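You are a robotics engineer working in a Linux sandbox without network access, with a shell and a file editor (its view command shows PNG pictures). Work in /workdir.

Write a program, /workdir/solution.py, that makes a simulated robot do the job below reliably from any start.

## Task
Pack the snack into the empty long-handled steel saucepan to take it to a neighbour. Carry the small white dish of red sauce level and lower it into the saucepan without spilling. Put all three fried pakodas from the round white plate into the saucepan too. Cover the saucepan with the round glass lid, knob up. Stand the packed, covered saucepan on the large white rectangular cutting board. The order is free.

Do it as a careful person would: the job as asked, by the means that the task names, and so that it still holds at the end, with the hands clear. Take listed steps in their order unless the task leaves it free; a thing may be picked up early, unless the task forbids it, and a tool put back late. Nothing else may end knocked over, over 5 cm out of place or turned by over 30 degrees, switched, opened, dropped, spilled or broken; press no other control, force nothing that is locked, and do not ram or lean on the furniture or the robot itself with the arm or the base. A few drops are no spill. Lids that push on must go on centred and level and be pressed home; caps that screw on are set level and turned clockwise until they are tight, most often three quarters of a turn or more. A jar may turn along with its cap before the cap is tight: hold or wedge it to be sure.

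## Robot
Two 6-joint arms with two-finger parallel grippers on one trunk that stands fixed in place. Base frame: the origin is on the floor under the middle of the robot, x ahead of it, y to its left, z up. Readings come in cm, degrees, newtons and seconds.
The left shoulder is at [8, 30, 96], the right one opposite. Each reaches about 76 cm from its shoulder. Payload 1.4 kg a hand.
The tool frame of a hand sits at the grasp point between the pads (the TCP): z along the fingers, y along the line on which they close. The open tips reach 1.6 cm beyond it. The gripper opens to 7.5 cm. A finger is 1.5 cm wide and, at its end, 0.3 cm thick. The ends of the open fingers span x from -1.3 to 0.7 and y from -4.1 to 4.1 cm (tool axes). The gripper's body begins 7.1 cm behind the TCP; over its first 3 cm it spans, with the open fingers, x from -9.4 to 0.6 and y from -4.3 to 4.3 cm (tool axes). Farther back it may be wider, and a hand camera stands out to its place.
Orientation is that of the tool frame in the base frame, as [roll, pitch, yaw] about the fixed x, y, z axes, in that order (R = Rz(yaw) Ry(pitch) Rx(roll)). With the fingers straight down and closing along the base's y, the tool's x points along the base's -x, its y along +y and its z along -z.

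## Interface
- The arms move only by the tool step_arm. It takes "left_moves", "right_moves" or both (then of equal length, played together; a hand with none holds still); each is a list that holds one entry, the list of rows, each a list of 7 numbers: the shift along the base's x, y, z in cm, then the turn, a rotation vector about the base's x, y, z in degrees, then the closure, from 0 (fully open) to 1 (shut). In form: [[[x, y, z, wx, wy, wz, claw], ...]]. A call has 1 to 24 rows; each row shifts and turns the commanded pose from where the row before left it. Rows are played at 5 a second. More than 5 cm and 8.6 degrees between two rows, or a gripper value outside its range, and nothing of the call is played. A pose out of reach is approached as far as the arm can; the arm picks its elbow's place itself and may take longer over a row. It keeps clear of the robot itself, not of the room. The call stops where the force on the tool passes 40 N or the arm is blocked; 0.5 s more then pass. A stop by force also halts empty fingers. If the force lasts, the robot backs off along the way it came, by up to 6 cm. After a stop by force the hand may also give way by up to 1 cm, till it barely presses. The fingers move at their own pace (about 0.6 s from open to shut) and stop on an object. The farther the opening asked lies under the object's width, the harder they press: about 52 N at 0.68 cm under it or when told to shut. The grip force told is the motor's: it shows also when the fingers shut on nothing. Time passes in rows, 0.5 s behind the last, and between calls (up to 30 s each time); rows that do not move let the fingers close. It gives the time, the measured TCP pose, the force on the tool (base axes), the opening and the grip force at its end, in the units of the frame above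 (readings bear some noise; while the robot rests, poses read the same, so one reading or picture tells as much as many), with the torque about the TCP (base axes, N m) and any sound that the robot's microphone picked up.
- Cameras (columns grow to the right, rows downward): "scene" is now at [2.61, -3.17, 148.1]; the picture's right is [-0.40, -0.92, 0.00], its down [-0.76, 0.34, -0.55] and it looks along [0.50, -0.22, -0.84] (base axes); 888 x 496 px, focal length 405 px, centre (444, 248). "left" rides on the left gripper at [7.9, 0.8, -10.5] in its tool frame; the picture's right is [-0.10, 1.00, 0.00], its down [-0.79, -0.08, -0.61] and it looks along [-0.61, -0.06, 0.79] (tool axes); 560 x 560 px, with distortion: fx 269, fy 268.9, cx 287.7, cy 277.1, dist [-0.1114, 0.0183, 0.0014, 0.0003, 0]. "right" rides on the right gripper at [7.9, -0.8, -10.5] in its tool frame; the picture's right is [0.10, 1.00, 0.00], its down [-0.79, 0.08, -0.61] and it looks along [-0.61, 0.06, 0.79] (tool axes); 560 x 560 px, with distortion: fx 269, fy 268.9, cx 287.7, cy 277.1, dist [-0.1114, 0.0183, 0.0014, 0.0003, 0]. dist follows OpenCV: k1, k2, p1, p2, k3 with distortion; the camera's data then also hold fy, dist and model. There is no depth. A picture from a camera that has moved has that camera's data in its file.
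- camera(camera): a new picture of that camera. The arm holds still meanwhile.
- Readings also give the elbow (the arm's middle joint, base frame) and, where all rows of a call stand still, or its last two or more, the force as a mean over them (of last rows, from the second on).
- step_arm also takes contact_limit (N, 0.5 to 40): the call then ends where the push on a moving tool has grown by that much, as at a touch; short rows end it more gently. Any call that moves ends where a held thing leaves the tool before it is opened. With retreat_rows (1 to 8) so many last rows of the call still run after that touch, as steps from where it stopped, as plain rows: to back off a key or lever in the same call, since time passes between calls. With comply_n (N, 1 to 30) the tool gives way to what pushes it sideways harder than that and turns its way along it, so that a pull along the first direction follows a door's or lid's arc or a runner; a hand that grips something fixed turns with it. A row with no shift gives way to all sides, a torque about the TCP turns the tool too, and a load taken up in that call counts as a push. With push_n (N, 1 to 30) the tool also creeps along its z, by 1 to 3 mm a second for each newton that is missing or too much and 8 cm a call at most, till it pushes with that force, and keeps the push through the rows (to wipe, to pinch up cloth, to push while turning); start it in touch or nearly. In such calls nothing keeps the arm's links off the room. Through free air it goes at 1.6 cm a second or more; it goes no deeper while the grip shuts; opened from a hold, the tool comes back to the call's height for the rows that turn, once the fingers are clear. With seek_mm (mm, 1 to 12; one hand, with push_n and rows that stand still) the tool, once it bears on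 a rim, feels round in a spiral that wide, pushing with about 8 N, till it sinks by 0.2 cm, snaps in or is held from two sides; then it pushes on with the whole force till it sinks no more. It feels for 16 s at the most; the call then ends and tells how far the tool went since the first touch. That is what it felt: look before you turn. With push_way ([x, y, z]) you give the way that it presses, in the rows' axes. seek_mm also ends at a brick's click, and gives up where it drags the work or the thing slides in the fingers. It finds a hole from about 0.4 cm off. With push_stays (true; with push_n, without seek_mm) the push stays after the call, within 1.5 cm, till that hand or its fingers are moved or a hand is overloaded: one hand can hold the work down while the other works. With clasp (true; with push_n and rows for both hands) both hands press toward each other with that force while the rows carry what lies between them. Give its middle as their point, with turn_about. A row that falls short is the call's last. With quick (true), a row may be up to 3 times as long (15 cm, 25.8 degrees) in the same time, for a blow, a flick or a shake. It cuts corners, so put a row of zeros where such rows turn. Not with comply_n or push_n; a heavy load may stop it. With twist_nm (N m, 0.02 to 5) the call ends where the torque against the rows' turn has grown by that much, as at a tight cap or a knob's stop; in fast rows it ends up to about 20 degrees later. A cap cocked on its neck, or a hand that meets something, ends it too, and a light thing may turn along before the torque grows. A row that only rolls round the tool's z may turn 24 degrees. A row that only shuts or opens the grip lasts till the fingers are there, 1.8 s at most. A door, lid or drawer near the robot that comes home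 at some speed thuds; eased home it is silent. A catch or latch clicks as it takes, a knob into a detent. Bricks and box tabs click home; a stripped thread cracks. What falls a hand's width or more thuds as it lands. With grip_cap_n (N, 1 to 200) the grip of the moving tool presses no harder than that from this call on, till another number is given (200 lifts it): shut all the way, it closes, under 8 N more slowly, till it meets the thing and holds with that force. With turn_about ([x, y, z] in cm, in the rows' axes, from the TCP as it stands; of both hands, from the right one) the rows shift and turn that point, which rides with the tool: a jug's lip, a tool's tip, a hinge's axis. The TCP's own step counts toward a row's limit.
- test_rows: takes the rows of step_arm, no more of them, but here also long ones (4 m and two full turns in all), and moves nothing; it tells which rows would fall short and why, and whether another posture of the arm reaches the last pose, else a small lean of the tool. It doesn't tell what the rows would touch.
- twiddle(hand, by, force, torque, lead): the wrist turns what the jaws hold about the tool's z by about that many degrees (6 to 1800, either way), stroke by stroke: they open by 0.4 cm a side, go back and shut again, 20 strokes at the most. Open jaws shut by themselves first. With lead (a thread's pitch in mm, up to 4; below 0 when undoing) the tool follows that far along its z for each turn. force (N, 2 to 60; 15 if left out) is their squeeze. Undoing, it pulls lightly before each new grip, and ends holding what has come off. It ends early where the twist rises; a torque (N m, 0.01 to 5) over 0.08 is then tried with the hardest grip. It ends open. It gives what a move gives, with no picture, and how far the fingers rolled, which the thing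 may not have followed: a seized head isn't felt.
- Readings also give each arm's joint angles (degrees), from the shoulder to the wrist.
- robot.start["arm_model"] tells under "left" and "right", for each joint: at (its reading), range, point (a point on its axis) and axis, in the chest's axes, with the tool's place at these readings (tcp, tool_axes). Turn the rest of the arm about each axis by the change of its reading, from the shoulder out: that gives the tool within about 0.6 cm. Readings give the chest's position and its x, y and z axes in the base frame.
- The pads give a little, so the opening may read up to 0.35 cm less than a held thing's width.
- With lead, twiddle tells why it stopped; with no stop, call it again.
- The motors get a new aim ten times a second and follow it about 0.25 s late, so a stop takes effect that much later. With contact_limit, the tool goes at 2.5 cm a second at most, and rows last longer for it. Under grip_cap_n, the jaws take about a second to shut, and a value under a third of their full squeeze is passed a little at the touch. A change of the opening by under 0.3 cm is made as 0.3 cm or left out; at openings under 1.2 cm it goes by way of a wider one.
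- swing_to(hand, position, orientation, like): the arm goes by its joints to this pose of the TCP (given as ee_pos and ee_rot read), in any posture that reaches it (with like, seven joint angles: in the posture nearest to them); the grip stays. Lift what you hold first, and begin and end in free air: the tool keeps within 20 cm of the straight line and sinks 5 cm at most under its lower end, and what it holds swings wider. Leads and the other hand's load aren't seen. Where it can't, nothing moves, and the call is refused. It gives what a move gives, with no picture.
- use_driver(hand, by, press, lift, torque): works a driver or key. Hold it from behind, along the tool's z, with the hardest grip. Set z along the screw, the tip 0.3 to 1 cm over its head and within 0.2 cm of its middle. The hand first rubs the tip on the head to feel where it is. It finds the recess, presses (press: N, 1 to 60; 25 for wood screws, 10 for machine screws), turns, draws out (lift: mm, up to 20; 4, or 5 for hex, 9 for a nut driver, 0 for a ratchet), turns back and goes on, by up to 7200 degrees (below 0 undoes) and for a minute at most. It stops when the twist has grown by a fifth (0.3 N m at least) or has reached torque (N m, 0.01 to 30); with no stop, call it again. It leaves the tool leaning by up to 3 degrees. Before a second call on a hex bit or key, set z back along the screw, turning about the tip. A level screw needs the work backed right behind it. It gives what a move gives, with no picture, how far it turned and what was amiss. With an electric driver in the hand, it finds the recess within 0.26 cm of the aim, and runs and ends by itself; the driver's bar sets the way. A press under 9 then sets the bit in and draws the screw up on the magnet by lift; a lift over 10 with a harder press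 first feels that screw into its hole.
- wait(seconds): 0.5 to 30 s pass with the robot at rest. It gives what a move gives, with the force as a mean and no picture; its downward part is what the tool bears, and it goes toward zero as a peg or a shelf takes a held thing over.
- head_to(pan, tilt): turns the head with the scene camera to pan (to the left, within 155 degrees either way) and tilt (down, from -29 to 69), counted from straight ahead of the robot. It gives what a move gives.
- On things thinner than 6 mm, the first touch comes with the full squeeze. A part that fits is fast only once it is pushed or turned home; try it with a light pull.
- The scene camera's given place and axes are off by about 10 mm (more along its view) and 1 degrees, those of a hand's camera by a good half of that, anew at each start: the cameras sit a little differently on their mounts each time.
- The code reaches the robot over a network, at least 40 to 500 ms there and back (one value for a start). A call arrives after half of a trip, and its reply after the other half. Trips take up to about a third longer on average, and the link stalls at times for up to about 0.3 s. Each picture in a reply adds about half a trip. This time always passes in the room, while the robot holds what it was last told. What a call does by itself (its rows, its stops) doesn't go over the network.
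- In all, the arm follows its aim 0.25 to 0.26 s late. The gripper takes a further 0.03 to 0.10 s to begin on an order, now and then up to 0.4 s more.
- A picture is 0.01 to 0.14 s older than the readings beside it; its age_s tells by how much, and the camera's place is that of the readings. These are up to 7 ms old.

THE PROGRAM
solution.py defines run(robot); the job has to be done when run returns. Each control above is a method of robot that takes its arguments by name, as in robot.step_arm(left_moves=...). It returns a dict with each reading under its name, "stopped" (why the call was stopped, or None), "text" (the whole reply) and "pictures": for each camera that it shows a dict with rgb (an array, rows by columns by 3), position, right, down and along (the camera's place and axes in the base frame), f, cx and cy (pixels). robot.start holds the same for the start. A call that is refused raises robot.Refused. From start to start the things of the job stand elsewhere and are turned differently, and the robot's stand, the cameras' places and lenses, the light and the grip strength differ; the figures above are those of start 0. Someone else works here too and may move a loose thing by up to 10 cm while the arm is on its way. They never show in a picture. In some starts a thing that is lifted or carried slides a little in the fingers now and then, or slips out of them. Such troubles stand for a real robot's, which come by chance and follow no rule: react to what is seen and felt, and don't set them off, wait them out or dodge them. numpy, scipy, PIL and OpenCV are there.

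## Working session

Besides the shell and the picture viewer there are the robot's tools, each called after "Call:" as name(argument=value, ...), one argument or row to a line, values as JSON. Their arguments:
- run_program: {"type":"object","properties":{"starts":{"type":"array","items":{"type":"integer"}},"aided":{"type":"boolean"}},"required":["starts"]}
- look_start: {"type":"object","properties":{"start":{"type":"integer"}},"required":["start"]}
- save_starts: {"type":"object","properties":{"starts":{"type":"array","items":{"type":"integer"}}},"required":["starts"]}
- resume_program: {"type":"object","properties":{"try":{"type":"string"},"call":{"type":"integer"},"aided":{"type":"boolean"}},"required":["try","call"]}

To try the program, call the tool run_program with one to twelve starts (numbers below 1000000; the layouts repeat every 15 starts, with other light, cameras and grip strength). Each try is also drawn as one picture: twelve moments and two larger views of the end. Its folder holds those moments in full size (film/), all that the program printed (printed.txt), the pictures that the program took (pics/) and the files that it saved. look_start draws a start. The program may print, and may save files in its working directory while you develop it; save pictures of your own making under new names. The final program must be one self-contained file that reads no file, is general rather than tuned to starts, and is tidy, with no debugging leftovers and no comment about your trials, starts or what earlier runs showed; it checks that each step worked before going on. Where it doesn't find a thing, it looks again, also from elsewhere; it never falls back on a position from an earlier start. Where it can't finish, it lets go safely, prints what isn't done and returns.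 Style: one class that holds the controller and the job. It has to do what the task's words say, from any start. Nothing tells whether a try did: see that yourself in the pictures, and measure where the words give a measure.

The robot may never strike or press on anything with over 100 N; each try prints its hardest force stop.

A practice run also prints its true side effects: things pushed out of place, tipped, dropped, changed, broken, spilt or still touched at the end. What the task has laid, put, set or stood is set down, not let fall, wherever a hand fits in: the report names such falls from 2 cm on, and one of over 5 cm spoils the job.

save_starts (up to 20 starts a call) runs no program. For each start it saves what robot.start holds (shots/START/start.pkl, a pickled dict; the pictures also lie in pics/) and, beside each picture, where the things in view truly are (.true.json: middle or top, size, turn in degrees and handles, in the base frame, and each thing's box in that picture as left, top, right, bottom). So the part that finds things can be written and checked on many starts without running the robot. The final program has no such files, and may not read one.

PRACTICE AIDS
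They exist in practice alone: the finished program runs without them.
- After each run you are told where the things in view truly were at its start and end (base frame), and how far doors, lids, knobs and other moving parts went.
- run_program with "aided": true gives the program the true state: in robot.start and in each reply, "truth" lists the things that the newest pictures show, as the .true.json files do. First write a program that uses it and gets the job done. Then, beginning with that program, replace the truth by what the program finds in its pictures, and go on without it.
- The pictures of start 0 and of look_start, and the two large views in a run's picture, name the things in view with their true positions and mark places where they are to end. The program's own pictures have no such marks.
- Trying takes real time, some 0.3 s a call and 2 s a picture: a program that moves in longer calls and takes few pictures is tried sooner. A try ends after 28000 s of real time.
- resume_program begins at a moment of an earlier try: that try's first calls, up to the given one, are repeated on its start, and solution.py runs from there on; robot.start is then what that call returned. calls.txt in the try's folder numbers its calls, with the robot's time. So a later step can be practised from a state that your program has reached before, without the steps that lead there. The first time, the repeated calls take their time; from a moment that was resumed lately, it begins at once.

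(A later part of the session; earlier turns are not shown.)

```bash
cd /workdir/dev; cat o.sh sum.sh; ./o.sh 21 26 170 | grep -n "" | sed -n '/take dish/,$p' | cut -c1-190 | head -220
```

```text
#!/bin/bash
# compact view of out.txt: o.sh RUN START
cat /workdir/runs/$(printf %03d $1)_start$2/out.txt | sed 's/ *true / T/; s/ yaw / y/; s/ grip / g/; s/  */ /g; s/\[ /[/g; s/pack_pakodas/pp/; s/bring_pan_near/bpn/; s/move short/ms/; s/check_place/cp/'| cut -c1-${3:-150}
#!/bin/bash
for d in /workdir/runs/$(printf %03d $1)_start*; do s=${d##*start}; echo "#$s $(grep -E '^END' $d/out.txt | cut -c1-50) | $(grep -E '^(The job|Not done)' $d/out.txt | cut -c1-60)"; grep -E "Setback|COVER|Error|STOP" $d/out.txt | sed 's/  */ /g; s/stopped in row//' | cut -c1-${2:-120} | uniq -c | sed 's/  */ /g' | head -${3:-9}; done
133:== take dish left
134: pic 34 [123 256.3s] left pack_dish/take/look_at
135: seen dish T[62. 14. 88.5] y-90.0 tilt 0 [87.0, 90.0] err [-0.21 -0.48]
136:[125 260.6s] ms 0.16 rot 0.5 left [61.07 17.83 93.69] gap 2.19 g0.1 F [0.2, 0.0, 0.5]
137: pic 35 [126 260.6s] left pack_dish/take/cp
138: seen dish T[62. 14. 88.5] y-90.0 tilt 0 [87.0, 90.0] err [-0.22 -0.65]
139:[130 267.1s] ms 0.12 rot 0.1 left [60.78 17.46 91. ] gap 2.19 g0.1 F [5.3, -1.2, 0.1]
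140:[131 268.7s] gap (0, 60) left [61.05 17.27 91.33] gap 0.27 g50.7 F [4.75, -0.76, 0.41]
141: pic 36 [132 268.7s] left pack_dish/take/lift
142:[133 271.0s] ms 0.68 rot 0.7 left [60.32 17.71 93.62] gap 0.27 g51.0 F [-7.8, 2.3, -3.4]
143: dish T[61. 14.4 90.8] y-98.0 tilt 6 [88.7, 92.8] 
144: pic 37 [134 271.0s] left pack_dish/take/lift
145:== set_down dish ('plate',)
146:[136 278.5s] ms 0.13 rot 0.2 left [50.64 35.18 93.58] gap 0.27 g51.3 F [1.4, -1.2, -2.2]
147: dish T[51.1 31.6 90.9] y-98.0 tilt 6 [89.0, 92.9] 
148: pic 38 [137 278.5s] left pack_dish/set_down/cp
149: seen plate T[51.6 31.3 88. ] y-90.0 tilt 0 [87.0, 89.0] err [0.11 -0.3 ]
150:[139 282.4s] landed 1.28 [-0.3 -0.07 1.28] left [50.52 35.08 92.71] gap 0.27 g51.1 F [-4.6, -1.5, -2.7]
151: dish T[51. 31.6 90.1] y-98.0 tilt 6 [88.1, 92.1] 
152:Setback: the dish met something on its way down
153:[147 296.9s] ms 0.19 rot 0.2 left [60.87 17.44 93.12] gap 0.27 g50.6 F [3.1, -0.3, -3.6]
154: dish T[61.6 14.2 90.2] y-98.0 tilt 6 [88.2, 92.3] 
155:[149 300.5s] landed 0.59 [-0.21 0.08 0.59] left [60.68 17.59 91.59] gap 0.27 g51.1 F [0.1, -0.3, -1.4]
156: dish T[61.4 14.3 88.7] y-98.0 tilt 6 [86.7, 90.8] 
157:[150 302.1s] gap (1.57,) left [60.7 17.64 91.59] gap 1.56 g0.1 F [-2.34, 0.4, -1.55]
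158: let go dish T[61.4 14.5 88.5] y-98.0 tilt 0 [87.0, 90.0] err [0.18 -1.07]
159: pic 39 [153 308.1s] scene recover/survey
160: seen board T[72. -15.1 87.5] y-90.0 tilt 0 [87.0, 88.1] (old) err [-0.08 -0.42]
161: seen plate T[51.6 31.3 88. ] y-90.0 tilt 0 [87.0, 89.0] err [0.03 -0.34]
162: seen pan T[46.63 4.65 91.9 ] y-42.0 tilt 0 [87.0, 96.7] err [-0.35 -0.36]
163: seen dish T[61.4 14.5 88.5] y-98.0 tilt 0 [87.0, 90.0] err [-0.17 -0.67]
164: seen lid T[48.5 -41.4 89.9] y2.0 tilt 0 [87.0, 92.8] err [-0.3 -0.5]
165: pakodas 0
166: pakodas 3 [50.26 7.99 88.32] err [0.06 -0.51] [49.93 4. 88.32] err [0.13 -0.3 ] [46.01 8.46 88.32] err [0.21 -0.44]
167:== take dish left
168: pic 40 [155 313.2s] left pack_dish/take/look_at
169: seen dish T[61.4 14.5 88.5] y-98.0 tilt 0 [87.0, 90.0] err [-0.08 -0.82]
170:[157 317.3s] ms 0.30 rot 0.4 left [60.01 17.63 93.46] gap 2.16 g0.1 F [-1.9, 0.4, 0.1]
171: pic 41 [158 317.3s] left pack_dish/take/cp
172: seen dish T[61.4 14.5 88.5] y-98.0 tilt 0 [87.0, 90.0] err [-0.04 -0.86]
173:[161 322.8s] ms 0.12 rot 0.1 left [59.82 17.55 90.76] gap 2.16 g0.1 F [4.7, 0.0, -0.9]
174:[162 324.5s] gap (0, 60) left [59.88 17.48 90.86] gap 0.39 g51.2 F [4.68, -0.65, 0.49]
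175: pic 42 [163 324.5s] left pack_dish/take/lift
176:[164 326.7s] ms 0.51 rot 0.5 left [59.45 17.69 93.44] gap 0.39 g51.3 F [1.9, -0.4, -0.6]
177: dish T[60.9 14.6 90.9] y-98.0 tilt 3 [89.1, 92.7] 
178: pic 43 [165 326.7s] left pack_dish/take/lift
179:== set_down dish ('plate',)
180:[167 334.0s] ms 0.08 rot 0.3 left [50.08 34.79 93.78] gap 0.33 g51.1 F [4.4, 0.1, -0.3]
181: dish T[51.3 31.5 91.4] y-95.0 tilt 4 [89.6, 93.1] 
182: pic 44 [168 334.0s] left pack_dish/set_down/cp
183: seen plate T[51.6 31.3 88. ] y-90.0 tilt 0 [87.0, 89.0] err [0.13 -0.45]
184:[170 338.2s] landed 0.68 [-0.51 -0.08 0.68] left [49.65 34.73 92.26] gap 0.33 g51.0 F [-6.2, -0.4, -3.6]
185: dish T[50.9 31.5 89.9] y-95.0 tilt 3 [88.1, 91.7] 
186:[171 339.8s] gap (1.6300000000000001,) left [49.66 34.78 92.29] gap 1.65 g0.1 F [0.02, 0.16, -2.01]
187: let go dish T[50.9 31.6 89.1] y-95.0 tilt 0 [87.6, 90.6] err [0.33 -0.82]
188:== take dish left
189: pic 45 [174 344.6s] left pack_dish/take/look_at
190: seen dish T[50.9 31.6 89.1] y-95.0 tilt 0 [87.6, 90.6] err [0.11 -0.5 ]
191:[176 349.6s] ms 0.39 rot 0.6 left [50.51 26.69 93.79] gap 2.25 g0.0 F [5.1, -0.3, 0.9]
192: pic 46 [177 349.6s] left pack_dish/take/cp
193: seen dish T[50.9 31.6 89.1] y-95.0 tilt 0 [87.6, 90.6] err [0.14 -0.56]
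194:[178 352.3s] ms 0.24 rot 0.4 left [50.45 26.77 91.46] gap 2.25 g0.0 F [3.1, -0.2, 0.3]
195:[179 353.9s] gap (0, 60) left [50.46 26.9 91.55] gap 0.36 g50.9 F [2.79, -0.66, 0.69]
196: pic 47 [180 353.9s] left pack_dish/take/lift
197:[181 356.2s] ms 0.43 rot 0.7 left [50.27 26.82 93.45] gap 0.36 g51.9 F [-3.0, -0.4, -2.6]
198: dish T[50.5 31.3 90.8] y-93.0 tilt 4 [89.0, 92.6] 
199: pic 48 [182 356.2s] left pack_dish/take/lift
200:== set_down dish ('pan',)
201:[185 366.2s] ms 0.14 rot 0.3 left [40.95 4.13 101.81] gap 0.36 g51.1 F [0.5, 0.0, -0.4]
202: dish T[45.1 5.4 99. ] y-165.0 tilt 4 [97.2, 100.8] 
203: pic 49 [186 366.2s] left pack_dish/set_down/cp
204: seen pan T[46.63 4.65 91.9 ] y-42.0 tilt 0 [87.0, 96.7] err [-0.28 -0.4 ]
205:[191 375.6s] ms 0.61 rot 1.2 left [45.72 2.74 93.86] gap 0.36 g51.1 F [2.2, -2.3, 5.6]
206: dish T[50. 4. 91.4] y-166.0 tilt 0 [89.8, 92.9] 
207:[193 380.5s] landed 2.61 [0.57 -0.27 2.61] left [45.83 2.72 93.85] gap 0.36 g50.9 F [-2.6, 2.1, -0.3]
208: dish T[50.2 4. 91.4] y-166.0 tilt 2 [89.8, 93.1] 
209:Setback: the dish met something on its way down
210:[197 393.4s] ms 0.08 rot 0.6 left [50.56 26.89 93.78] gap 0.36 g50.9 F [-2.1, -0.4, -0.2]
211: dish T[50.8 31.3 91.2] y-92.0 tilt 4 [89.4, 93.0] 
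212:[199 397.1s] landed 0.43 [0.1 -0.08 0.43] left [50.65 26.74 91.89] gap 0.36 g51.3 F [1.2, -0.5, 1.6]
213: dish T[50.9 31.3 89.3] y-93.0 tilt 4 [87.5, 91.0] 
214:[200 398.7s] gap (1.6600000000000001,) left [50.64 26.79 91.88] gap 1.65 g0.1 F [2.78, -0.65, 0.97]
215: let go dish T[50.9 31.2 89.1] y-93.0 tilt 0 [87.6, 90.6] err [0.25 -0.25]
216: pic 50 [203 404.4s] scene recover/survey
217: seen board T[72. -15.1 87.5] y-90.0 tilt 0 [87.0, 88.1] (old) err [-0.02 -0.62]
218: seen plate T[51.6 31.3 88. ] y-90.0 tilt 0 [87.0, 89.0] err [0.14 -0.55]
219: seen pan T[46.54 4.55 91.9 ] y-41.0 tilt 0 [87.0, 96.7] err [-0.25 -0.35]
220: seen dish T[50.9 31.2 89.1] y-93.0 tilt 0 [87.6, 90.6] err [0.1 -0.52]
221: seen lid T[48.5 -41.4 89.9] y2.0 tilt 0 [87.0, 92.8] err [-0.29 -0.52]
222: pakodas 0
223: pakodas 2 [47.67 6.87 88.33] err [-0.13 1.07] [50.53 8.21 88.33] err [0.33 -0.49]
224:== take dish left
225: pic 51 [205 410.1s] left pack_dish/take/look_at
226: seen dish T[50.9 31.2 89.1] y-93.0 tilt 0 [87.6, 90.6] err [0.2 -0.51]
227:[207 414.7s] ms 0.16 rot 0.2 left [50.59 26.51 94.01] gap 2.16 g0.1 F [6.0, -1.0, 1.1]
228: pic 52 [208 414.7s] left pack_dish/take/cp
229: seen dish T[50.9 31.2 89.1] y-93.0 tilt 0 [87.6, 90.6] err [0.24 -0.45]
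230:[212 421.0s] ms 0.11 rot 0.3 left [50.57 26.59 91.15] gap 2.16 g0.0 F [-4.7, 1.1, -1.3]
231:[213 422.6s] gap (0, 60) left [50.74 26.69 91.33] gap 0.39 g51.2 F [-1.47, 0.37, 1.35]
232: pic 53 [214 422.6s] left pack_dish/take/lift
233:[216 426.6s] ms 0.45 rot 0.9 left [50.45 26.45 93.04] gap 0.39 g50.9 F [-3.0, 0.5, -1.6]
234: dish T[50.7 30.9 90.6] y-92.0 tilt 4 [88.8, 92.4] 
235: pic 54 [217 426.6s] left pack_dish/take/lift
236:== set_down dish ('pan',)
237:[220 436.3s] ms 0.39 rot 0.9 left [40.99 4.71 101.73] gap 0.33 g50.8 F [0.0, 1.4, 1.3]
238: dish T[45.2 5.4 99.1] y-176.0 tilt 4 [97.3, 100.9] 
239: pic 55 [221 436.3s] left pack_dish/set_down/cp
240: seen pan T[46.54 4.55 91.9 ] y-41.0 tilt 0 [87.0, 96.7] err [-0.19 -0.37]
241:[226 445.0s] ms 0.28 rot 0.5 left [45.12 3.57 92.97] gap 0.33 g51.0 F [-0.6, 1.1, -1.6]
242: dish T[49.3 4.4 90.2] y-176.0 tilt 4 [88.4, 92.0] 
243:[228 448.6s] landed 0.75 [0.42 -0.37 0.75] left [45.6 3.17 91.68] gap 0.33 g50.9 F [-1.0, 0.6, 0.2]
244: dish T[49.9 4. 89.1] y-176.0 tilt 3 [87.3, 90.9] 
245:[229 450.2s] gap (1.6300000000000001,) left [45.46 3.3 91.64] gap 1.65 g0.0 F [-2.28, 1.54, -0.27]
246: let go dish T[49.9 3.9 89. ] y-178.0 tilt 0 [87.5, 90.5] err [-0.04 -0.54]
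247: pic 56 [232 455.6s] left pack_dish/look_into_pan
248: seen pan T[46.54 4.55 91.9 ] y-41.0 tilt 0 [87.0, 96.7] err [-0.12 -0.42]
249: pakodas 2 [45.51 7.87 88.62] err [-0.49 -0.33] [49.96 8.85 88.59] err [-0.04 -0.95]
250: seen dish T[49.9 3.9 89. ] y-179.0 tilt 0 [87.5, 90.5] err [-0.11 -0.74]
251:== take pan right
252: pic 57 [235 468.4s] right stand_on_board/take/look_at
253: seen pan T[46.54 4.55 91.9 ] y-41.0 tilt 0 [87.0, 96.7] err [-1.04 0.93]
254:[237 474.5s] ms 0.07 rot 0.3 right [38.57 10.07 99.79] gap 3.96 g0.0 F [3.3, 1.1, 2.7]
255: pic 58 [238 474.5s] right stand_on_board/take/cp
256: seen pan T[46.54 4.55 91.9 ] y-41.0 tilt 0 [87.0, 96.7] err [-1.34 0.95]
257:[239 477.6s] ms 0.20 rot 0.2 right [38.17 10.23 94.34] gap 3.96 g0.0 F [-0.2, -0.4, 2.3]
258:[240 479.7s] gap (0, 60) right [38.13 10.25 94.21] gap 0.6 g51.3 F [0.75, -1.1, 2.08]
259: pic 59 [241 479.7s] right stand_on_board/take/lift
260: STOP 244 stopped in row 7 (right hand): the arm was blocked; the commanded pose is now the measured one
261: STOP 245 stopped in row 8 (right hand): the arm was blocked; the commanded pose is now the measured one
262:[245 490.4s] ms 4.33 rot 7.9 right [36.4 9.27 94.5 ] gap 0.54 g51.3 F [-0.9, -0.9, -1.2]
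263: pan T[44.85 4.52 91.9 ] y-39.0 tilt 1 [86.8, 96.9] 
264:Setback: the pan doesn't come up
265: STOP 247 stopped in row 7 (right hand): the arm was blocked; the commanded pose is now the measured one
266: STOP 249 stopped in row 7 (right hand): the arm was blocked; the commanded pose is now the measured one
267:[250 504.1s] ms 3.96 rot 7.3 right [36.82 9.28 94.73] gap 0.51 g50.9 F [-2.6, -0.1, -4.7]
268: pan T[44.95 4.62 91.9 ] y-39.0 tilt 1 [86.8, 97.0] 
269:[252 508.4s] landed 0.49 [0.13 -0.2 0.49] right [38.37 9.92 94.82] gap 0.54 g51.2 F [-2.9, -2.7, -0.9]
270: pan T[46.63 5.05 92.8 ] y-42.0 tilt 6 [86.7, 98.9] 
271:[253 510.0s] gap (3.14,) right [38.64 10.18 95.16] gap 3.12 g0.2 F [-1.65, -1.06, -0.48]
272: let go pan T[46.93 5.15 91.9 ] y-42.0 tilt 0 [87.0, 96.7] err [-1.7 -0.04]
273: pic 60 [256 517.9s] scene recover/survey
274: seen board T[72. -15.1 87.5] y-90.0 tilt 0 [87.0, 88.1] (old) err [-0.04 -0.65]
275: seen plate T[51.6 31.3 88. ] y-90.0 tilt 0 [87.0, 89.0] err [0.16 -0.55]
276: seen pan T[46.93 5.15 91.9 ] y-42.0 tilt 0 [87.0, 96.7] err [-0.42 -0.48]
277: seen lid T[48.5 -41.4 89.9] y2.0 tilt 0 [87.0, 92.8] err [-0.42 -0.55]
278: pakodas 0
279: pakodas 2 [45.89 8.02 88.32] err [-0.11 -0.08] [50.27 9.61 88.32] err [0.07 -0.49]
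280:== take pan right
281: pic 61 [258 525.3s] right stand_on_board/take/look_at
282: seen pan T[46.93 5.15 91.9 ] y-42.0 tilt 0 [87.0, 96.7] err [-1.2 0.69]
283:[262 534.1s] ms 0.35 rot 0.3 right [39.63 11.52 99.42] gap 4.02 g0.1 F [-0.4, -3.3, -0.8]
284: pic 62 [263 534.1s] right stand_on_board/take/cp
285: seen pan T[46.93 5.15 91.9 ] y-42.0 tilt 0 [87.0, 96.7] err [-1.49 0.62]
286:[265 539.3s] ms 0.10 rot 0.5 right [39.41 11.61 94.24] gap 4.02 g0.0 F [1.7, 0.0, 1.9]
287:[266 540.9s] gap (0, 60) right [39.29 11.71 94.22] gap 0.78 g50.9 F [-0.59, -2.47, 1.68]
288: pic 63 [267 540.9s] right stand_on_board/take/lift
289: STOP 270 stopped in row 7 (right hand): the arm was blocked; the commanded pose is now the measured one
290: STOP 271 stopped in row 7 (right hand): the arm was blocked; the commanded pose is now the measured one
291:[271 551.4s] ms 4.39 rot 8.2 right [37.5 10.71 94.36] gap 0.75 g51.0 F [-1.7, -0.8, -1.5]
292: pan T[45.36 5.21 91.9 ] y-38.0 tilt 0 [86.9, 96.8] 
293:Setback: the pan doesn't come up
294: STOP 273 stopped in row 7 (right hand): the arm was blocked; the commanded pose is now the measured one
295: STOP 275 stopped in row 7 (right hand): the arm was blocked; the commanded pose is now the measured one
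296:[276 565.1s] ms 3.94 rot 6.7 right [38.09 10.93 94.57] gap 0.75 g50.4 F [2.3, 3.0, -6.3]
297: pan T[45.75 5.42 91.9 ] y-39.0 tilt 0 [87.0, 96.8] 
298:[278 569.1s] landed 0.52 [-0.12 -0.15 0.52] right [39.26 11.38 94.76] gap 0.75 g50.7 F [-1.7, -1.7, 0.3]
299: pan T[47.15 5.82 93.2 ] y-39.0 tilt 7 [86.5, 99.9] 
300:[279 570.7s] gap (3.35,) right [39.78 11.58 95.2 ] gap 3.33 g0.1 F [-0.81, -0.87, -0.63]
301: let go pan T[47.74 5.95 91.9 ] y-41.0 tilt 0 [87.0, 96.7] err [-2.44 -0.33]
302: pic 64 [282 578.6s] scene recover/survey
303: seen board T[72. -15.1 87.5] y-90.0 tilt 0 [87.0, 88.1] (old) err [-0.11 -0.66]
304: seen plate T[51.6 31.3 88. ] y-90.0 tilt 0 [87.0, 89.0] err [0.13 -0.55]
305: seen pan T[47.74 5.95 91.9 ] y-41.0 tilt 0 [87.0, 96.7] err [-0.4 -0.43]
306: seen lid T[48.5 -41.4 89.9] y2.0 tilt 0 [87.0, 92.8] err [-0.45 -0.54]
307: pakodas 0
308: pakodas 2 [46.08 8.36 88.32] err [0.08 -0.14] [50.89 10.71 88.32] err [0.09 -0.49]
309:== take pan right
310: pic 65 [284 585.4s] right stand_on_board/take/look_at
311: seen pan T[47.74 5.95 91.9 ] y-41.0 tilt 0 [87.0, 96.7] err [-1.19 0.6 ]
312:[286 591.4s] ms 0.09 rot 0.4 right [40.4 12.21 99.75] gap 4.05 g0.1 F [-1.3, -1.3, 0.2]
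313: pic 66 [287 591.4s] right stand_on_board/take/cp
314: seen pan T[47.74 5.95 91.9 ] y-41.0 tilt 0 [87.0, 96.7] err [-1.4 0.6]
315:[294 602.4s] ms 0.18 rot 0.2 right [40.34 12.45 94.01] gap 4.05 g0.0 F [2.8, 2.8, 0.5]
316:[295 604.0s] gap (0, 60) right [40.16 12.55 94. ] gap 0.78 g51.1 F [2.61, 2.25, 0.2]
317: pic 67 [296 604.0s] right stand_on_board/take/lift
318: STOP 298 stopped in row 7 (right hand): the arm was blocked; the commanded pose is now the measured one
319:[300 614.4s] ms 1.73 rot 2.2 right [40.2 12.28 96.28] gap 0.75 g51.0 F [-2.8, -2.3, -8.5]
320: pan T[47.56 6.41 94.6 ] y-38.0 tilt 2 [89.0, 100.2] 
321: pic 68 [301 614.4s] right stand_on_board/take/lift
322: pic 69 [302 614.4s] scene stand_on_board/take/lift
323:== set_down pan ('board',)
324: STOP 305 stopped in row 5 (right hand): the arm was blocked; the commanded pose is now the measured one
325:[307 631.2s] ms 0.87 rot 2.2 right [66.62 -13.47 98.25] gap 0.75 g51.1 F [17.9, 4.4, -1.3]
326: pan T[70.13 -20.95 96.1 ] y-69.0 tilt 2 [90.8, 101.5] 
327: pic 70 [308 631.2s] right stand_on_board/set_down/cp
328: NOT SEEN board T[72. -15.1 87.5] y-90.0 tilt 0 [87.0, 88.1] err [-0.14 -0.68]
329: pic 71 [309 631.2s] scene stand_on_board/set_down/cp
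330: seen board T[72. -15.1 87.5] y-90.0 tilt 0 [87.0, 88.1] err [-0.14 -0.66]
331:[312 639.2s] landed -0.09 [-0.32 -0.07 -0.09] right [66.41 -13.74 95. ] gap 0.75 g50.8 F [2.0, 0.0, 1.6]
332: pan T[70.03 -21.35 93.7 ] y-69.0 tilt 4 [87.8, 99.7] 
333:[313 640.8s] gap (3.35,) right [67.56 -13.86 96.01] gap 3.36 g0.1 F [-1.35, -0.11, -0.5]
334: let go pan T[70.5 -21.35 93. ] y-71.0 tilt 0 [88.1, 97.8] err [-1.92 -0.47]
335: pic 72 [316 645.3s] right stand_on_board/look_at
336: seen pan T[70.5 -21.35 93. ] y-71.0 tilt 0 [88.1, 97.8] err [-1.19 -0.33]
337: pic 73 [318 649.3s] right cover
338: seen pan T[70.5 -21.35 93. ] y-71.0 tilt 0 [88.1, 97.8] err [-1.29 -0.18]
339:== take lid right
340: pic 74 [320 652.9s] right cover/take/look_at
341: seen lid T[48.5 -41.4 89.9] y2.0 tilt 0 [87.0, 92.8] err [-1.21 -0.87]
342:[322 657.5s] ms 0.14 rot 0.2 right [47.18 -41.9 95.29] gap 6.96 g0.1 F [-0.1, 0.1, 2.5]
343: pic 75 [323 657.5s] scene cover/take/cp
344: seen lid T[48.5 -41.4 89.9] y2.0 tilt 0 [87.0, 92.8] err [-0.93 -0.68]
345:[324 660.3s] ms 0.13 rot 0.2 right [47.29 -41.97 92.52] gap 6.96 g0.0 F [-0.4, 1.3, 2.9]
346:[325 661.9s] gap (0, 60) right [47.23 -42.06 92.46] gap 3.99 g50.6 F [-0.46, 0.47, 2.19]
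347: pic 76 [326 661.9s] right cover/take/lift
348:[329 667.9s] ms 0.56 rot 1.5 right [47.06 -41.81 93.99] gap 3.99 g50.4 F [0.5, 0.3, -5.2]
349: lid T[48.2 -41.1 91.2] y3.0 tilt 0 [88.2, 94.2] 
350: pic 77 [330 667.9s] right cover/take/lift
351:== set_down lid ('pan',)
352:[336 679.9s] ms 0.15 rot 0.2 right [67.14 -31.79 106.07] gap 3.99 g50.5 F [1.8, 0.2, -4.3]
```

```bash
cd /workdir/dev; cat mv.py; python3 mv.py 21 26 239 253 | cut -c1-260; python3 mv.py 21 26 295 307 | cut -c1-260
```

```text
import sys,pickle,numpy as np
np.set_printoptions(precision=2,suppress=True,linewidth=200)
sys.path.insert(0,'/workdir/dev')
run,start,a,b=map(int,sys.argv[1:5]);name=sys.argv[5] if len(sys.argv)>5 else None
D=pickle.load(open(f'/workdir/runs/{run:03d}_start{start}/log.pkl','rb'))
for m in D['moves']:
    if a<=m['call']<=b:
        r=m['read'];kw=m['kw']
        for h in('left','right'):
            if h+'_moves' in kw:
                R=np.array(kw[h+'_moves'][0])
                print(m['call'],r['time_s'],h,'rows',len(R),'sum',R[:,:6].sum(0),'claw',round(R[-1,6],2),'| pos',r[h+'_ee_pos'],'gap',r[h+'_finger_gap'],'g',r[h+'_grasp_force'],'F',r[h+'_contact_force'],(r['stopped'] or '')[:60])
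                if len(sys.argv)>6: print(R)
        if name:
            for t in r.get('truth') or []:
                if name in t['name']: print('       ',t['name'],t['centre'],t['yaw'],t['tilt'],t['foot_top_z'])
239 477.6 right rows 9 sum [-0.35  0.17 -5.54  0.34 -0.26 -0.42] claw 0.47 | pos [38.35, 10.72, 96.17] gap 3.96 g 0.0 F [-0.2, -0.4, 2.3] 
240 479.7 right rows 3 sum [0. 0. 0. 0. 0. 0.] claw 1.0 | pos [38.31, 10.74, 96.05] gap 0.6 g 51.3 F [0.5, -1.1, 4.5] 
242 482.6 right rows 8 sum [ 0.1  -0.14  4.08 -0.89 -1.03  0.66] claw 1.0 | pos [37.39, 10.0, 96.73] gap 0.6 g 51.1 F [0.1, -0.6, -5.4] 
243 484.8 right rows 7 sum [ 1.02  0.6   3.4   3.09 -4.58 -0.27] claw 1.0 | pos [37.3, 9.85, 96.94] gap 0.6 g 51.6 F [-0.4, -1.3, -10.7] 
244 487.5 right rows 7 sum [ 1.11  0.75  3.19  3.87 -4.59 -0.56] claw 1.0 | pos [36.63, 9.92, 96.6] gap 0.51 g 51.4 F [-0.4, -1.0, -2.2] stopped in row 7 (right hand): the arm was blocked; the comm
245 490.4 right rows 8 sum [ 1.78  0.68  3.53  3.92 -7.52 -0.29] claw 1.0 | pos [36.68, 9.9, 96.15] gap 0.54 g 51.3 F [-0.9, -0.9, -1.2] stopped in row 8 (right hand): the arm was blocked; the comm
246 494.3 right rows 14 sum [ 1.73  0.7   3.98  4.2  -6.64 -1.08] claw 1.0 | pos [37.01, 9.83, 96.61] gap 0.51 g 50.4 F [1.6, 4.9, -3.2] 
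247 497.0 right rows 7 sum [ 1.4   0.77  3.52  4.13 -6.68  0.22] claw 1.0 | pos [36.79, 10.03, 96.28] gap 0.54 g 51.1 F [-2.3, -0.1, -0.7] stopped in row 7 (right hand): the arm was blocked; the comm
248 499.2 right rows 7 sum [ 1.62  0.57  3.85  3.84 -6.28 -1.34] claw 1.0 | pos [37.06, 9.93, 96.51] gap 0.51 g 51.1 F [-1.9, -0.8, -7.8] 
249 501.9 right rows 7 sum [ 1.35  0.67  3.62  3.9  -5.68 -0.83] claw 1.0 | pos [36.77, 9.96, 96.15] gap 0.51 g 50.9 F [-0.8, 0.9, -0.9] stopped in row 7 (right hand): the arm was blocked; the comm
250 504.1 right rows 7 sum [ 1.64  0.64  3.98  4.4  -6.45 -0.86] claw 1.0 | pos [37.1, 9.91, 96.39] gap 0.51 g 50.9 F [-2.6, -0.1, -4.7] 
251 506.1 right rows 6 sum [ 1.32  0.7  -0.22  4.39 -5.8  -0.46] claw 1.0 | pos [38.7, 10.33, 96.86] gap 0.54 g 50.7 F [0.8, 3.6, 0.1] 
252 508.4 right rows 7 sum [-1.31 -0.69 -3.35 -4.39  5.8   0.46] claw 1.0 | pos [38.55, 10.41, 96.65] gap 0.54 g 51.2 F [-2.9, -2.7, -0.9] 
253 510.0 right rows 3 sum [0. 0. 0. 0. 0. 0.] claw 0.58 | pos [38.81, 10.65, 97.02] gap 3.12 g 0.2 F [-2.5, -1.2, -0.8] 
295 604.0 right rows 3 sum [0. 0. 0. 0. 0. 0.] claw 1.0 | pos [40.34, 13.3, 95.97] gap 0.78 g 51.1 F [2.6, 1.7, 0.2] 
297 606.9 right rows 8 sum [ 0.11 -0.25  3.96 -1.27 -0.95  0.41] claw 1.0 | pos [39.29, 12.37, 96.57] gap 0.78 g 50.6 F [0.1, -3.3, -8.7] 
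298 609.6 right rows 7 sum [ 1.16  0.68  3.36  2.97 -5.14 -0.54] claw 1.0 | pos [38.48, 12.46, 96.44] gap 0.72 g 50.5 F [-0.3, -2.1, -4.4] stopped in row 7 (right hand): the arm was blocked; the comm
299 612.0 right rows 8 sum [ 1.97  0.59  3.49  3.26 -7.68 -1.01] claw 1.0 | pos [38.94, 12.46, 96.4] gap 0.75 g 50.6 F [0.8, 0.0, -4.2] 
300 614.4 right rows 8 sum [ 1.51  0.59  3.53  3.57 -5.87 -1.34] claw 1.0 | pos [40.42, 13.08, 98.17] gap 0.75 g 51.0 F [-2.8, -2.3, -8.5] 
303 621.3 right rows 24 sum [ 17.68 -17.05   2.96   0.44  -1.44 -21.11] claw 1.0 | pos [58.27, -2.86, 101.07] gap 0.75 g 51.0 F [-8.0, -4.2, -10.3] 
304 624.5 right rows 12 sum [  9.48  -9.14   0.25   0.23  -0.77 -11.32] claw 1.0 | pos [68.01, -11.34, 100.44] gap 0.75 g 50.7 F [-13.6, -4.8, -11.0] 
305 626.8 right rows 5 sum [-0.44 -1.77  0.95  0.17 -0.26 -0.04] claw 1.0 | pos [66.52, -12.75, 97.42] gap 0.75 g 51.4 F [-4.7, -0.5, -4.4] stopped in row 5 (right hand): the arm was blocked; the comm
306 629.0 right rows 7 sum [ 1.05 -0.36  3.97 -0.73 -7.05  0.88] claw 1.0 | pos [67.08, -12.88, 97.44] gap 0.75 g 51.1 F [4.4, 1.5, -5.2] 
307 631.2 right rows 7 sum [ 0.49 -0.23  3.95 -0.07 -5.34 -0.02] claw 1.0 | pos [67.54, -12.9, 100.53] gap 0.75 g 51.1 F [17.9, 4.4, -1.3] 
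```

```bash
cd /workdir/dev; for d in ../runs/021_start*; do s=${d##*start}; echo "#$s"; grep -A1 -E "landed" $d/out.txt | grep -v '^--' | paste - - | sed 's/  */ /g; s/\[ /[/g; s/grip [0-9.]*//; s/gap [0-9.]*//; s/true//' | cut -c1-170; done
```

```text
#18
[50 85.1s] landed 0.00 [0.2 -0.31 0. ] right [48.18 -10.06 93.95]   F [-0.9, -0.4, 2.5]	 pan  [43.75 -3.7 92.1 ] yaw -161.0 tilt 1 [86.9, 97.2] 
[155 267.7s] landed 0.18 [-0.06 -0.03 0.18] left [51.07 25.18 91.4 ]   F [-0.9, 0.9, 2.6]	 dish  [51.3 21.6 89.2] yaw -90.0 tilt 3 [87.5, 91.0] 
[175 300.4s] landed 0.79 [0.38 -0.38 0.79] left [42.5 -3.58 92.05]   F [3.6, -4.7, 1.3]	 dish  [46.7 -2.4 89.1] yaw -143.0 tilt 3 [87.3, 90.9] 
[201 354.1s] landed 0.20 [0.31 -0.03 0.2 ] right [64.66 -37.44 95.42]   F [3.0, 0.9, 1.2]	 pan  [69.61 -29.74 93.2 ] yaw 128.0 tilt 1 [88.0, 98.4] 
[227 395.3s] landed 0.14 [0.15 -0. 0.14] right [68.67 -30.04 102.13]   F [-3.7, -0.4, -0.8]	 lid  [69.6 -29.6 99.6] yaw 107.0 tilt 0 [96.7, 102.5] 
#26
[49 99.1s] landed 0.13 [-0.63 -0.69 0.13] right [46.34 -2.97 94.18]   F [-4.9, -3.5, 1.4]	 pan  [46.63 4.55 91.9 ] yaw -42.0 tilt 1 [86.7, 97.1] 
[139 282.4s] landed 1.28 [-0.3 -0.07 1.28] left [50.52 35.08 92.71]   F [-4.6, -1.5, -2.7]	 dish  [51. 31.6 90.1] yaw -98.0 tilt 6 [88.1, 92.1] 
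[149 300.5s] landed 0.59 [-0.21 0.08 0.59] left [60.68 17.59 91.59]   F [0.1, -0.3, -1.4]	 dish  [61.4 14.3 88.7] yaw -98.0 tilt 6 [86.7, 90.8] 
[170 338.2s] landed 0.68 [-0.51 -0.08 0.68] left [49.65 34.73 92.26]   F [-6.2, -0.4, -3.6]	 dish  [50.9 31.5 89.9] yaw -95.0 tilt 3 [88.1, 91.7] 
[193 380.5s] landed 2.61 [0.57 -0.27 2.61] left [45.83 2.72 93.85]   F [-2.6, 2.1, -0.3]	 dish  [50.2 4. 91.4] yaw -166.0 tilt 2 [89.8, 93.1] 
[199 397.1s] landed 0.43 [0.1 -0.08 0.43] left [50.65 26.74 91.89]   F [1.2, -0.5, 1.6]	 dish  [50.9 31.3 89.3] yaw -93.0 tilt 4 [87.5, 91.0] 
[228 448.6s] landed 0.75 [0.42 -0.37 0.75] left [45.6 3.17 91.68]   F [-1.0, 0.6, 0.2]	 dish  [49.9 4. 89.1] yaw -176.0 tilt 3 [87.3, 90.9] 
[252 508.4s] landed 0.49 [0.13 -0.2 0.49] right [38.37 9.92 94.82]   F [-2.9, -2.7, -0.9]	 pan  [46.63 5.05 92.8 ] yaw -42.0 tilt 6 [86.7, 98.9] 
[278 569.1s] landed 0.52 [-0.12 -0.15 0.52] right [39.26 11.38 94.76]   F [-1.7, -1.7, 0.3]	 pan  [47.15 5.82 93.2 ] yaw -39.0 tilt 7 [86.5, 99.9] 
[312 639.2s] landed -0.09 [-0.32 -0.07 -0.09] right [66.41 -13.74 95. ]   F [2.0, 0.0, 1.6]	 pan  [70.03 -21.35 93.7 ] yaw -69.0 tilt 4 [87.8, 99.7] 
[342 691.3s] landed -0.27 [0.24 -0.07 -0.27] right [69.07 -21.54 101.95]   F [6.4, 1.4, 3.3]	 lid  [70.5 -21.2 99.7] yaw 18.0 tilt 0 [96.7, 102.7] 
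#28
[52 103.2s] landed 0.54 [-0.05 -0.18 0.54] right [52.6 -3.96 94.37]   F [-6.3, -0.7, -1.5]	 pan  [45.5 -0.16 92.2 ] yaw -160.0 tilt 3 [86.8, 97.6] 
[139 285.7s] landed 0.64 [-0.56 -0.17 0.64] left [49.56 30.69 91.8 ]   F [-4.8, -0.2, -3.9]	 dish  [51. 26.5 89.5] yaw -47.0 tilt 4 [87.6, 91.4] 
[178 362.1s] landed 0.56 [0.39 -0.32 0.56] left [44.91 1.36 91.23]   F [3.2, -4.3, 2.8]	 dish  [48.9 -1. 89. ] yaw -26.0 tilt 1 [87.5, 90.6] 
[204 421.0s] landed 0.45 [0.07 0. 0.45] right [65.19 -35.85 95.37]   F [0.0, 0.2, 1.4]	 pan  [69.44 -29.68 93.3 ] yaw 124.0 tilt 4 [87.6, 99.0] 
[235 476.0s] landed 0.70 [0.08 -0.06 0.7 ] right [69.4 -28.54 102.38]   F [-2.2, -0.7, -0.4]	 lid  [69.5 -29.5 99.7] yaw -172.0 tilt 1 [96.7, 102.8] 
#29
[49 85.8s] landed 0.22 [0.08 -0.26 0.22] right [52.73 -2.37 94.16]   F [-2.2, -1.7, -0.4]	 pan  [44.76 -1.58 91.9 ] yaw -151.0 tilt 0 [87.0, 96.8] 
[137 258.4s] landed 0.25 [-0.46 -0.18 0.25] left [48.05 29.93 91.71]   F [-0.4, 0.2, -4.9]	 dish  [51.1 26.4 89.2] yaw 85.0 tilt 3 [87.5, 91.0] 
[163 298.8s] landed 0.98 [0.34 -0.14 0.98] left [45.87 -1.27 91.77]   F [-6.1, 2.7, -0.1]	 dish  [43.8 -4.4 89.1] yaw 34.0 tilt 4 [87.3, 91.0] 
[188 350.9s] landed 0.21 [0.09 0.02 0.21] right [62.43 -22.35 95.25]   F [-6.1, 0.6, 0.2]	 pan  [69.31 -27.46 93.1 ] yaw -128.0 tilt 4 [86.9, 99.3] 
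[235 423.0s] landed 0.26 [0.29 -0.05 0.26] right [69.38 -26.88 102.48]   F [5.4, 1.4, 2.3]	 lid  [69.8 -27.3 99.6] yaw 111.0 tilt 0 [96.7, 102.5] 
#30
[48 88.8s] landed 0.09 [-0.01 0.1 0.09] right [52.21 -3.99 94.49]   F [3.0, 0.8, 4.3]	 pan  [45.7 -1.09 92.2 ] yaw -158.0 tilt 2 [86.9, 97.6] 
[138 267.9s] landed 0.35 [-0.27 -0.13 0.35] left [50.66 25.58 91.98]   F [3.0, -0.2, -2.1]	 dish  [51.2 21.6 89.3] yaw -91.0 tilt 5 [87.4, 91.2] 
[164 312.9s] landed 3.12 [0.44 0.16 3.12] left [44.08 -2.22 94.25]   F [-1.9, 2.2, 1.5]	 dish  [48.8 -0.5 91.8] yaw -138.0 tilt 3 [90.1, 93.5] 
[170 328.9s] landed 0.95 [0.37 0.05 0.95] left [49.4 17.69 92.11]   F [-0.6, 0.0, 1.5]	 dish  [51.7 21.3 89.3] yaw -89.0 tilt 5 [87.3, 91.3] 
[199 381.1s] landed 0.46 [-0.02 0.31 0.46] left [43.61 -2. 91.65]   F [-0.5, -0.7, 2.0]	 dish  [48.4 -0.6 89.1] yaw -135.0 tilt 2 [87.4, 90.7] 
[230 443.3s] landed 2.56 [0.26 -0.09 2.56] right [64.36 -27.26 97.6 ]   F [-5.8, 1.0, -1.3]	 pan  [72.2 -31.97 92.9 ] yaw -118.0 tilt 5 [86.4, 99.5] 
[261 496.9s] landed 0.54 [0.38 -0.01 0.54] right [71.96 -31.12 102.67]   F [-12.0, 0.2, -5.9]	 lid  [72.3 -31.6 99.8] yaw 22.0 tilt 1 [96.7, 102.8] 
#31
[48 78.3s] landed 0.04 [0.02 -0.03 0.04] right [49.85 -9.37 93.71]   F [-3.9, -1.1, 1.2]	 pan  [44. -3.09 92.1 ] yaw -158.0 tilt 1 [86.9, 97.3] 
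[183 321.9s] landed 0.38 [0.1 -0.01 0.38] left [52.13 23.23 91.38]   F [-2.5, -0.4, 2.5]	 dish  [50.1 19.8 89.2] yaw -94.0 tilt 3 [87.5, 91.0] 
[205 356.4s] landed 0.52 [0.14 -0.11 0.52] left [44.6 -2.7 91.14]   F [-4.4, 3.7, -0.1]	 dish  [41.5 -5.4 89.1] yaw -125.0 tilt 3 [87.3, 90.9] 
[234 412.5s] landed -0.25 [-1.06 0.12 -0.25] right [62.19 -25.56 94.3 ]   F [2.5, -1.7, 4.9]	 pan  [68.12 -30.04 93. ] yaw -123.0 tilt 0 [88.1, 97.9] 
[259 451.8s] landed 0.10 [0.21 -0.12 0.1 ] right [68.38 -30.72 101.85]   F [4.0, 1.3, 1.7]	 lid  [68.2 -30. 99.6] yaw 82.0 tilt 0 [96.7, 102.5] 
#32
[149 284.4s] landed 0.34 [-0.13 -0.17 0.34] right [45.74 12.98 94.22]   F [-5.5, -8.9, -1.1]	 pan  [49.74 5.97 92.3 ] yaw -100.0 tilt 2 [86.9, 97.7] 
[178 335.6s] landed -0.17 [0.08 -0.04 -0.17] left [54.79 29.76 91.67]   F [-1.1, 0.0, 2.1]	 dish  [56.6 26.7 89.3] yaw -93.0 tilt 4 [87.5, 91.1] 
[200 375.1s] landed 0.49 [0.28 -0.23 0.49] left [48.98 6.56 91.59]   F [3.7, -1.4, 3.1]	 dish  [49.1 2.8 89.1] yaw -90.0 tilt 3 [87.3, 90.9] 
[226 432.6s] landed -0.02 [-0.11 0.34 -0.02] right [69.27 -18.53 95.5 ]   F [0.9, -0.4, 1.2]	 pan  [73.39 -25.42 93.2 ] yaw -106.0 tilt 2 [87.8, 98.6] 
[251 476.8s] landed 0.31 [0.13 -0.04 0.31] right [72.97 -25.97 102.41]   F [-4.9, -0.3, -1.6]	 lid  [73.5 -25.4 99.7] yaw -63.0 tilt 0 [96.7, 102.7] 
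#34
[49 87.9s] landed -0.10 [-0.26 -0.25 -0.1 ] right [35.9 -14.03 93.6 ]   F [-2.1, 1.9, 1.2]	 pan  [38.3 -5.97 91.9 ] yaw -53.0 tilt 1 [86.7, 97.1] 
[155 288.9s] landed 0.89 [0.2 -0.43 0.89] left [37.14 -7.14 91.7 ]   F [1.3, -0.4, -0.7]	 dish  [41. -8. 89.1] yaw -104.0 tilt 4 [87.3, 91.0] 
[186 350.1s] landed 0.50 [-0.32 0.16 0.5 ] right [62.44 -27.74 95.2 ]   F [-4.0, -0.1, -1.2]	 pan  [64.49 -35.5 93. ] yaw -68.0 tilt 0 [88.1, 97.8] 
[213 391.3s] landed 0.98 [0.3 -0.02 0.98] right [64.76 -35.28 102.79]   F [3.0, 1.0, 1.1]	 lid  [64.6 -35.5 99.9] yaw 49.0 tilt 2 [96.7, 103.2] 
#35
[49 93.8s] landed 0.60 [0.24 0.16 0.6 ] right [42.35 -10.04 94.36]   F [0.1, 2.7, 2.0]	 pan  [43.23 -1.63 91.8 ] yaw -45.0 tilt 3 [85.9, 97.7] 
[184 344.1s] landed 0.29 [-0.06 -0.01 0.29] left [51.89 25.01 91.27]   F [0.4, 0.0, 3.1]	 dish  [51.5 21.6 89.2] yaw -90.0 tilt 3 [87.5, 91.0] 
[205 381.8s] landed 1.17 [0.31 -0.42 1.17] left [42.96 -2.25 92.04]   F [4.7, -3.6, 1.8]	 dish  [46.3 -0.2 89.1] yaw -136.0 tilt 3 [87.4, 90.9] 
[230 439.7s] landed -0.09 [0.08 0.19 -0.09] right [67.47 -22.8 94.66]   F [0.4, -0.5, 0.1]	 pan  [69.66 -29.96 93.4 ] yaw -67.0 tilt 2 [87.9, 98.9] 
[259 489.1s] landed 0.20 [0.2 -0.16 0.2 ] right [69.92 -30.83 102.05]   F [6.6, 0.1, 3.6]	 lid  [69.8 -30. 99.6] yaw -143.0 tilt 0 [96.7, 102.5] 
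#36
[49 102.1s] landed -0.13 [-0.41 -0.3 -0.13] right [37.72 -12.09 93.58]   F [-0.8, 1.4, 5.3]	 pan  [40.2 -3.97 91.9 ] yaw -53.0 tilt 1 [86.7, 97.1] 
[174 366.7s] landed 0.53 [-0.04 -0.12 0.53] left [47.82 20.14 91.88]   F [0.0, 0.6, -2.5]	 dish  [46.4 16.3 89.3] yaw -94.0 tilt 4 [87.4, 91.1] 
[196 407.6s] landed 0.51 [0.19 0.03 0.51] left [40.6 -3.04 90.98]   F [-0.5, 0.8, 2.3]	 dish  [39. -6.7 89.1] yaw -102.0 tilt 3 [87.3, 90.9] 
[220 467.0s] landed 0.25 [-0.12 0.12 0.25] right [62.39 -27.72 95.07]   F [-3.4, -0.1, 1.4]	 pan  [64.72 -35.52 93. ] yaw -66.0 tilt 0 [88.1, 98.0] 
[245 514.3s] landed 0.35 [0.17 -0.08 0.35] right [64.83 -35.26 102.12]   F [1.6, -1.2, 1.5]	 lid  [64.8 -35.5 99.6] yaw 21.0 tilt 0 [96.7, 102.5] 
#38
[49 105.7s] landed 0.07 [-0.23 -0.15 0.07] right [44.12 -7.36 93.87]   F [-0.1, 0.6, 3.1]	 pan  [45.24 0.47 91.9 ] yaw -47.0 tilt 1 [86.6, 97.2] 
[198 438.5s] landed 0.51 [-0.69 0.06 0.51] left [47.07 20.02 91.95]   F [-0.3, -1.0, -0.1]	 dish  [50.7 21.5 89.5] yaw -81.0 tilt 4 [87.7, 91.4] 
[219 480.1s] landed 0.67 [0.09 -0.17 0.67] left [43.9 0.35 91.58]   F [2.7, -2.1, 3.0]	 dish  [48.1 0.8 89.1] yaw -141.0 tilt 2 [87.4, 90.8] 
[246 544.4s] landed 0.72 [-0.16 0.19 0.72] right [66.86 -20.93 95.7 ]   F [0.2, -0.3, 0.1]	 pan  [69.99 -29.3 93.4 ] yaw -68.0 tilt 2 [88.0, 98.8] 
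[271 595.0s] landed 0.31 [0.19 0.03 0.31] right [70.18 -28.58 102.31]   F [2.4, 0.2, -0.5]	 lid  [70.2 -29.4 99.7] yaw 20.0 tilt 0 [96.7, 102.7] 
#42
[51 82.2s] landed 0.01 [-0.09 -0.05 0.01] right [50.23 -9.17 94.06]   F [-2.3, 0.2, 3.5]	 pan  [44.7 -3.16 92.1 ] yaw -160.0 tilt 1 [86.9, 97.3] 
[149 261.0s] landed 0.34 [0.18 -0. 0.34] left [54.27 19.32 91.43]   F [-0.7, -1.4, 0.7]	 dish  [51.6 16.4 89.3] yaw -90.0 tilt 3 [87.4, 91.1] 
[172 295.8s] landed 0.98 [0.27 -0.12 0.98] left [45.32 -2.81 91.85]   F [-4.7, 3.9, -0.1]	 dish  [43.4 -5.9 89.2] yaw -110.0 tilt 4 [87.3, 91.1] 
[204 356.5s] landed -0.23 [-0.56 -0.08 -0.23] right [62.15 -25.64 94.83]   F [-2.4, 0.3, 2.5]	 pan  [68.66 -30.1 93. ] yaw -125.0 tilt 0 [88.0, 98.0] 
[230 397.9s] landed 0.22 [0.27 -0.06 0.22] right [68.4 -30.63 102.28]   F [3.6, 0.3, 1.0]	 lid  [68.9 -30. 99.7] yaw 175.0 tilt 0 [96.7, 102.7] 
```

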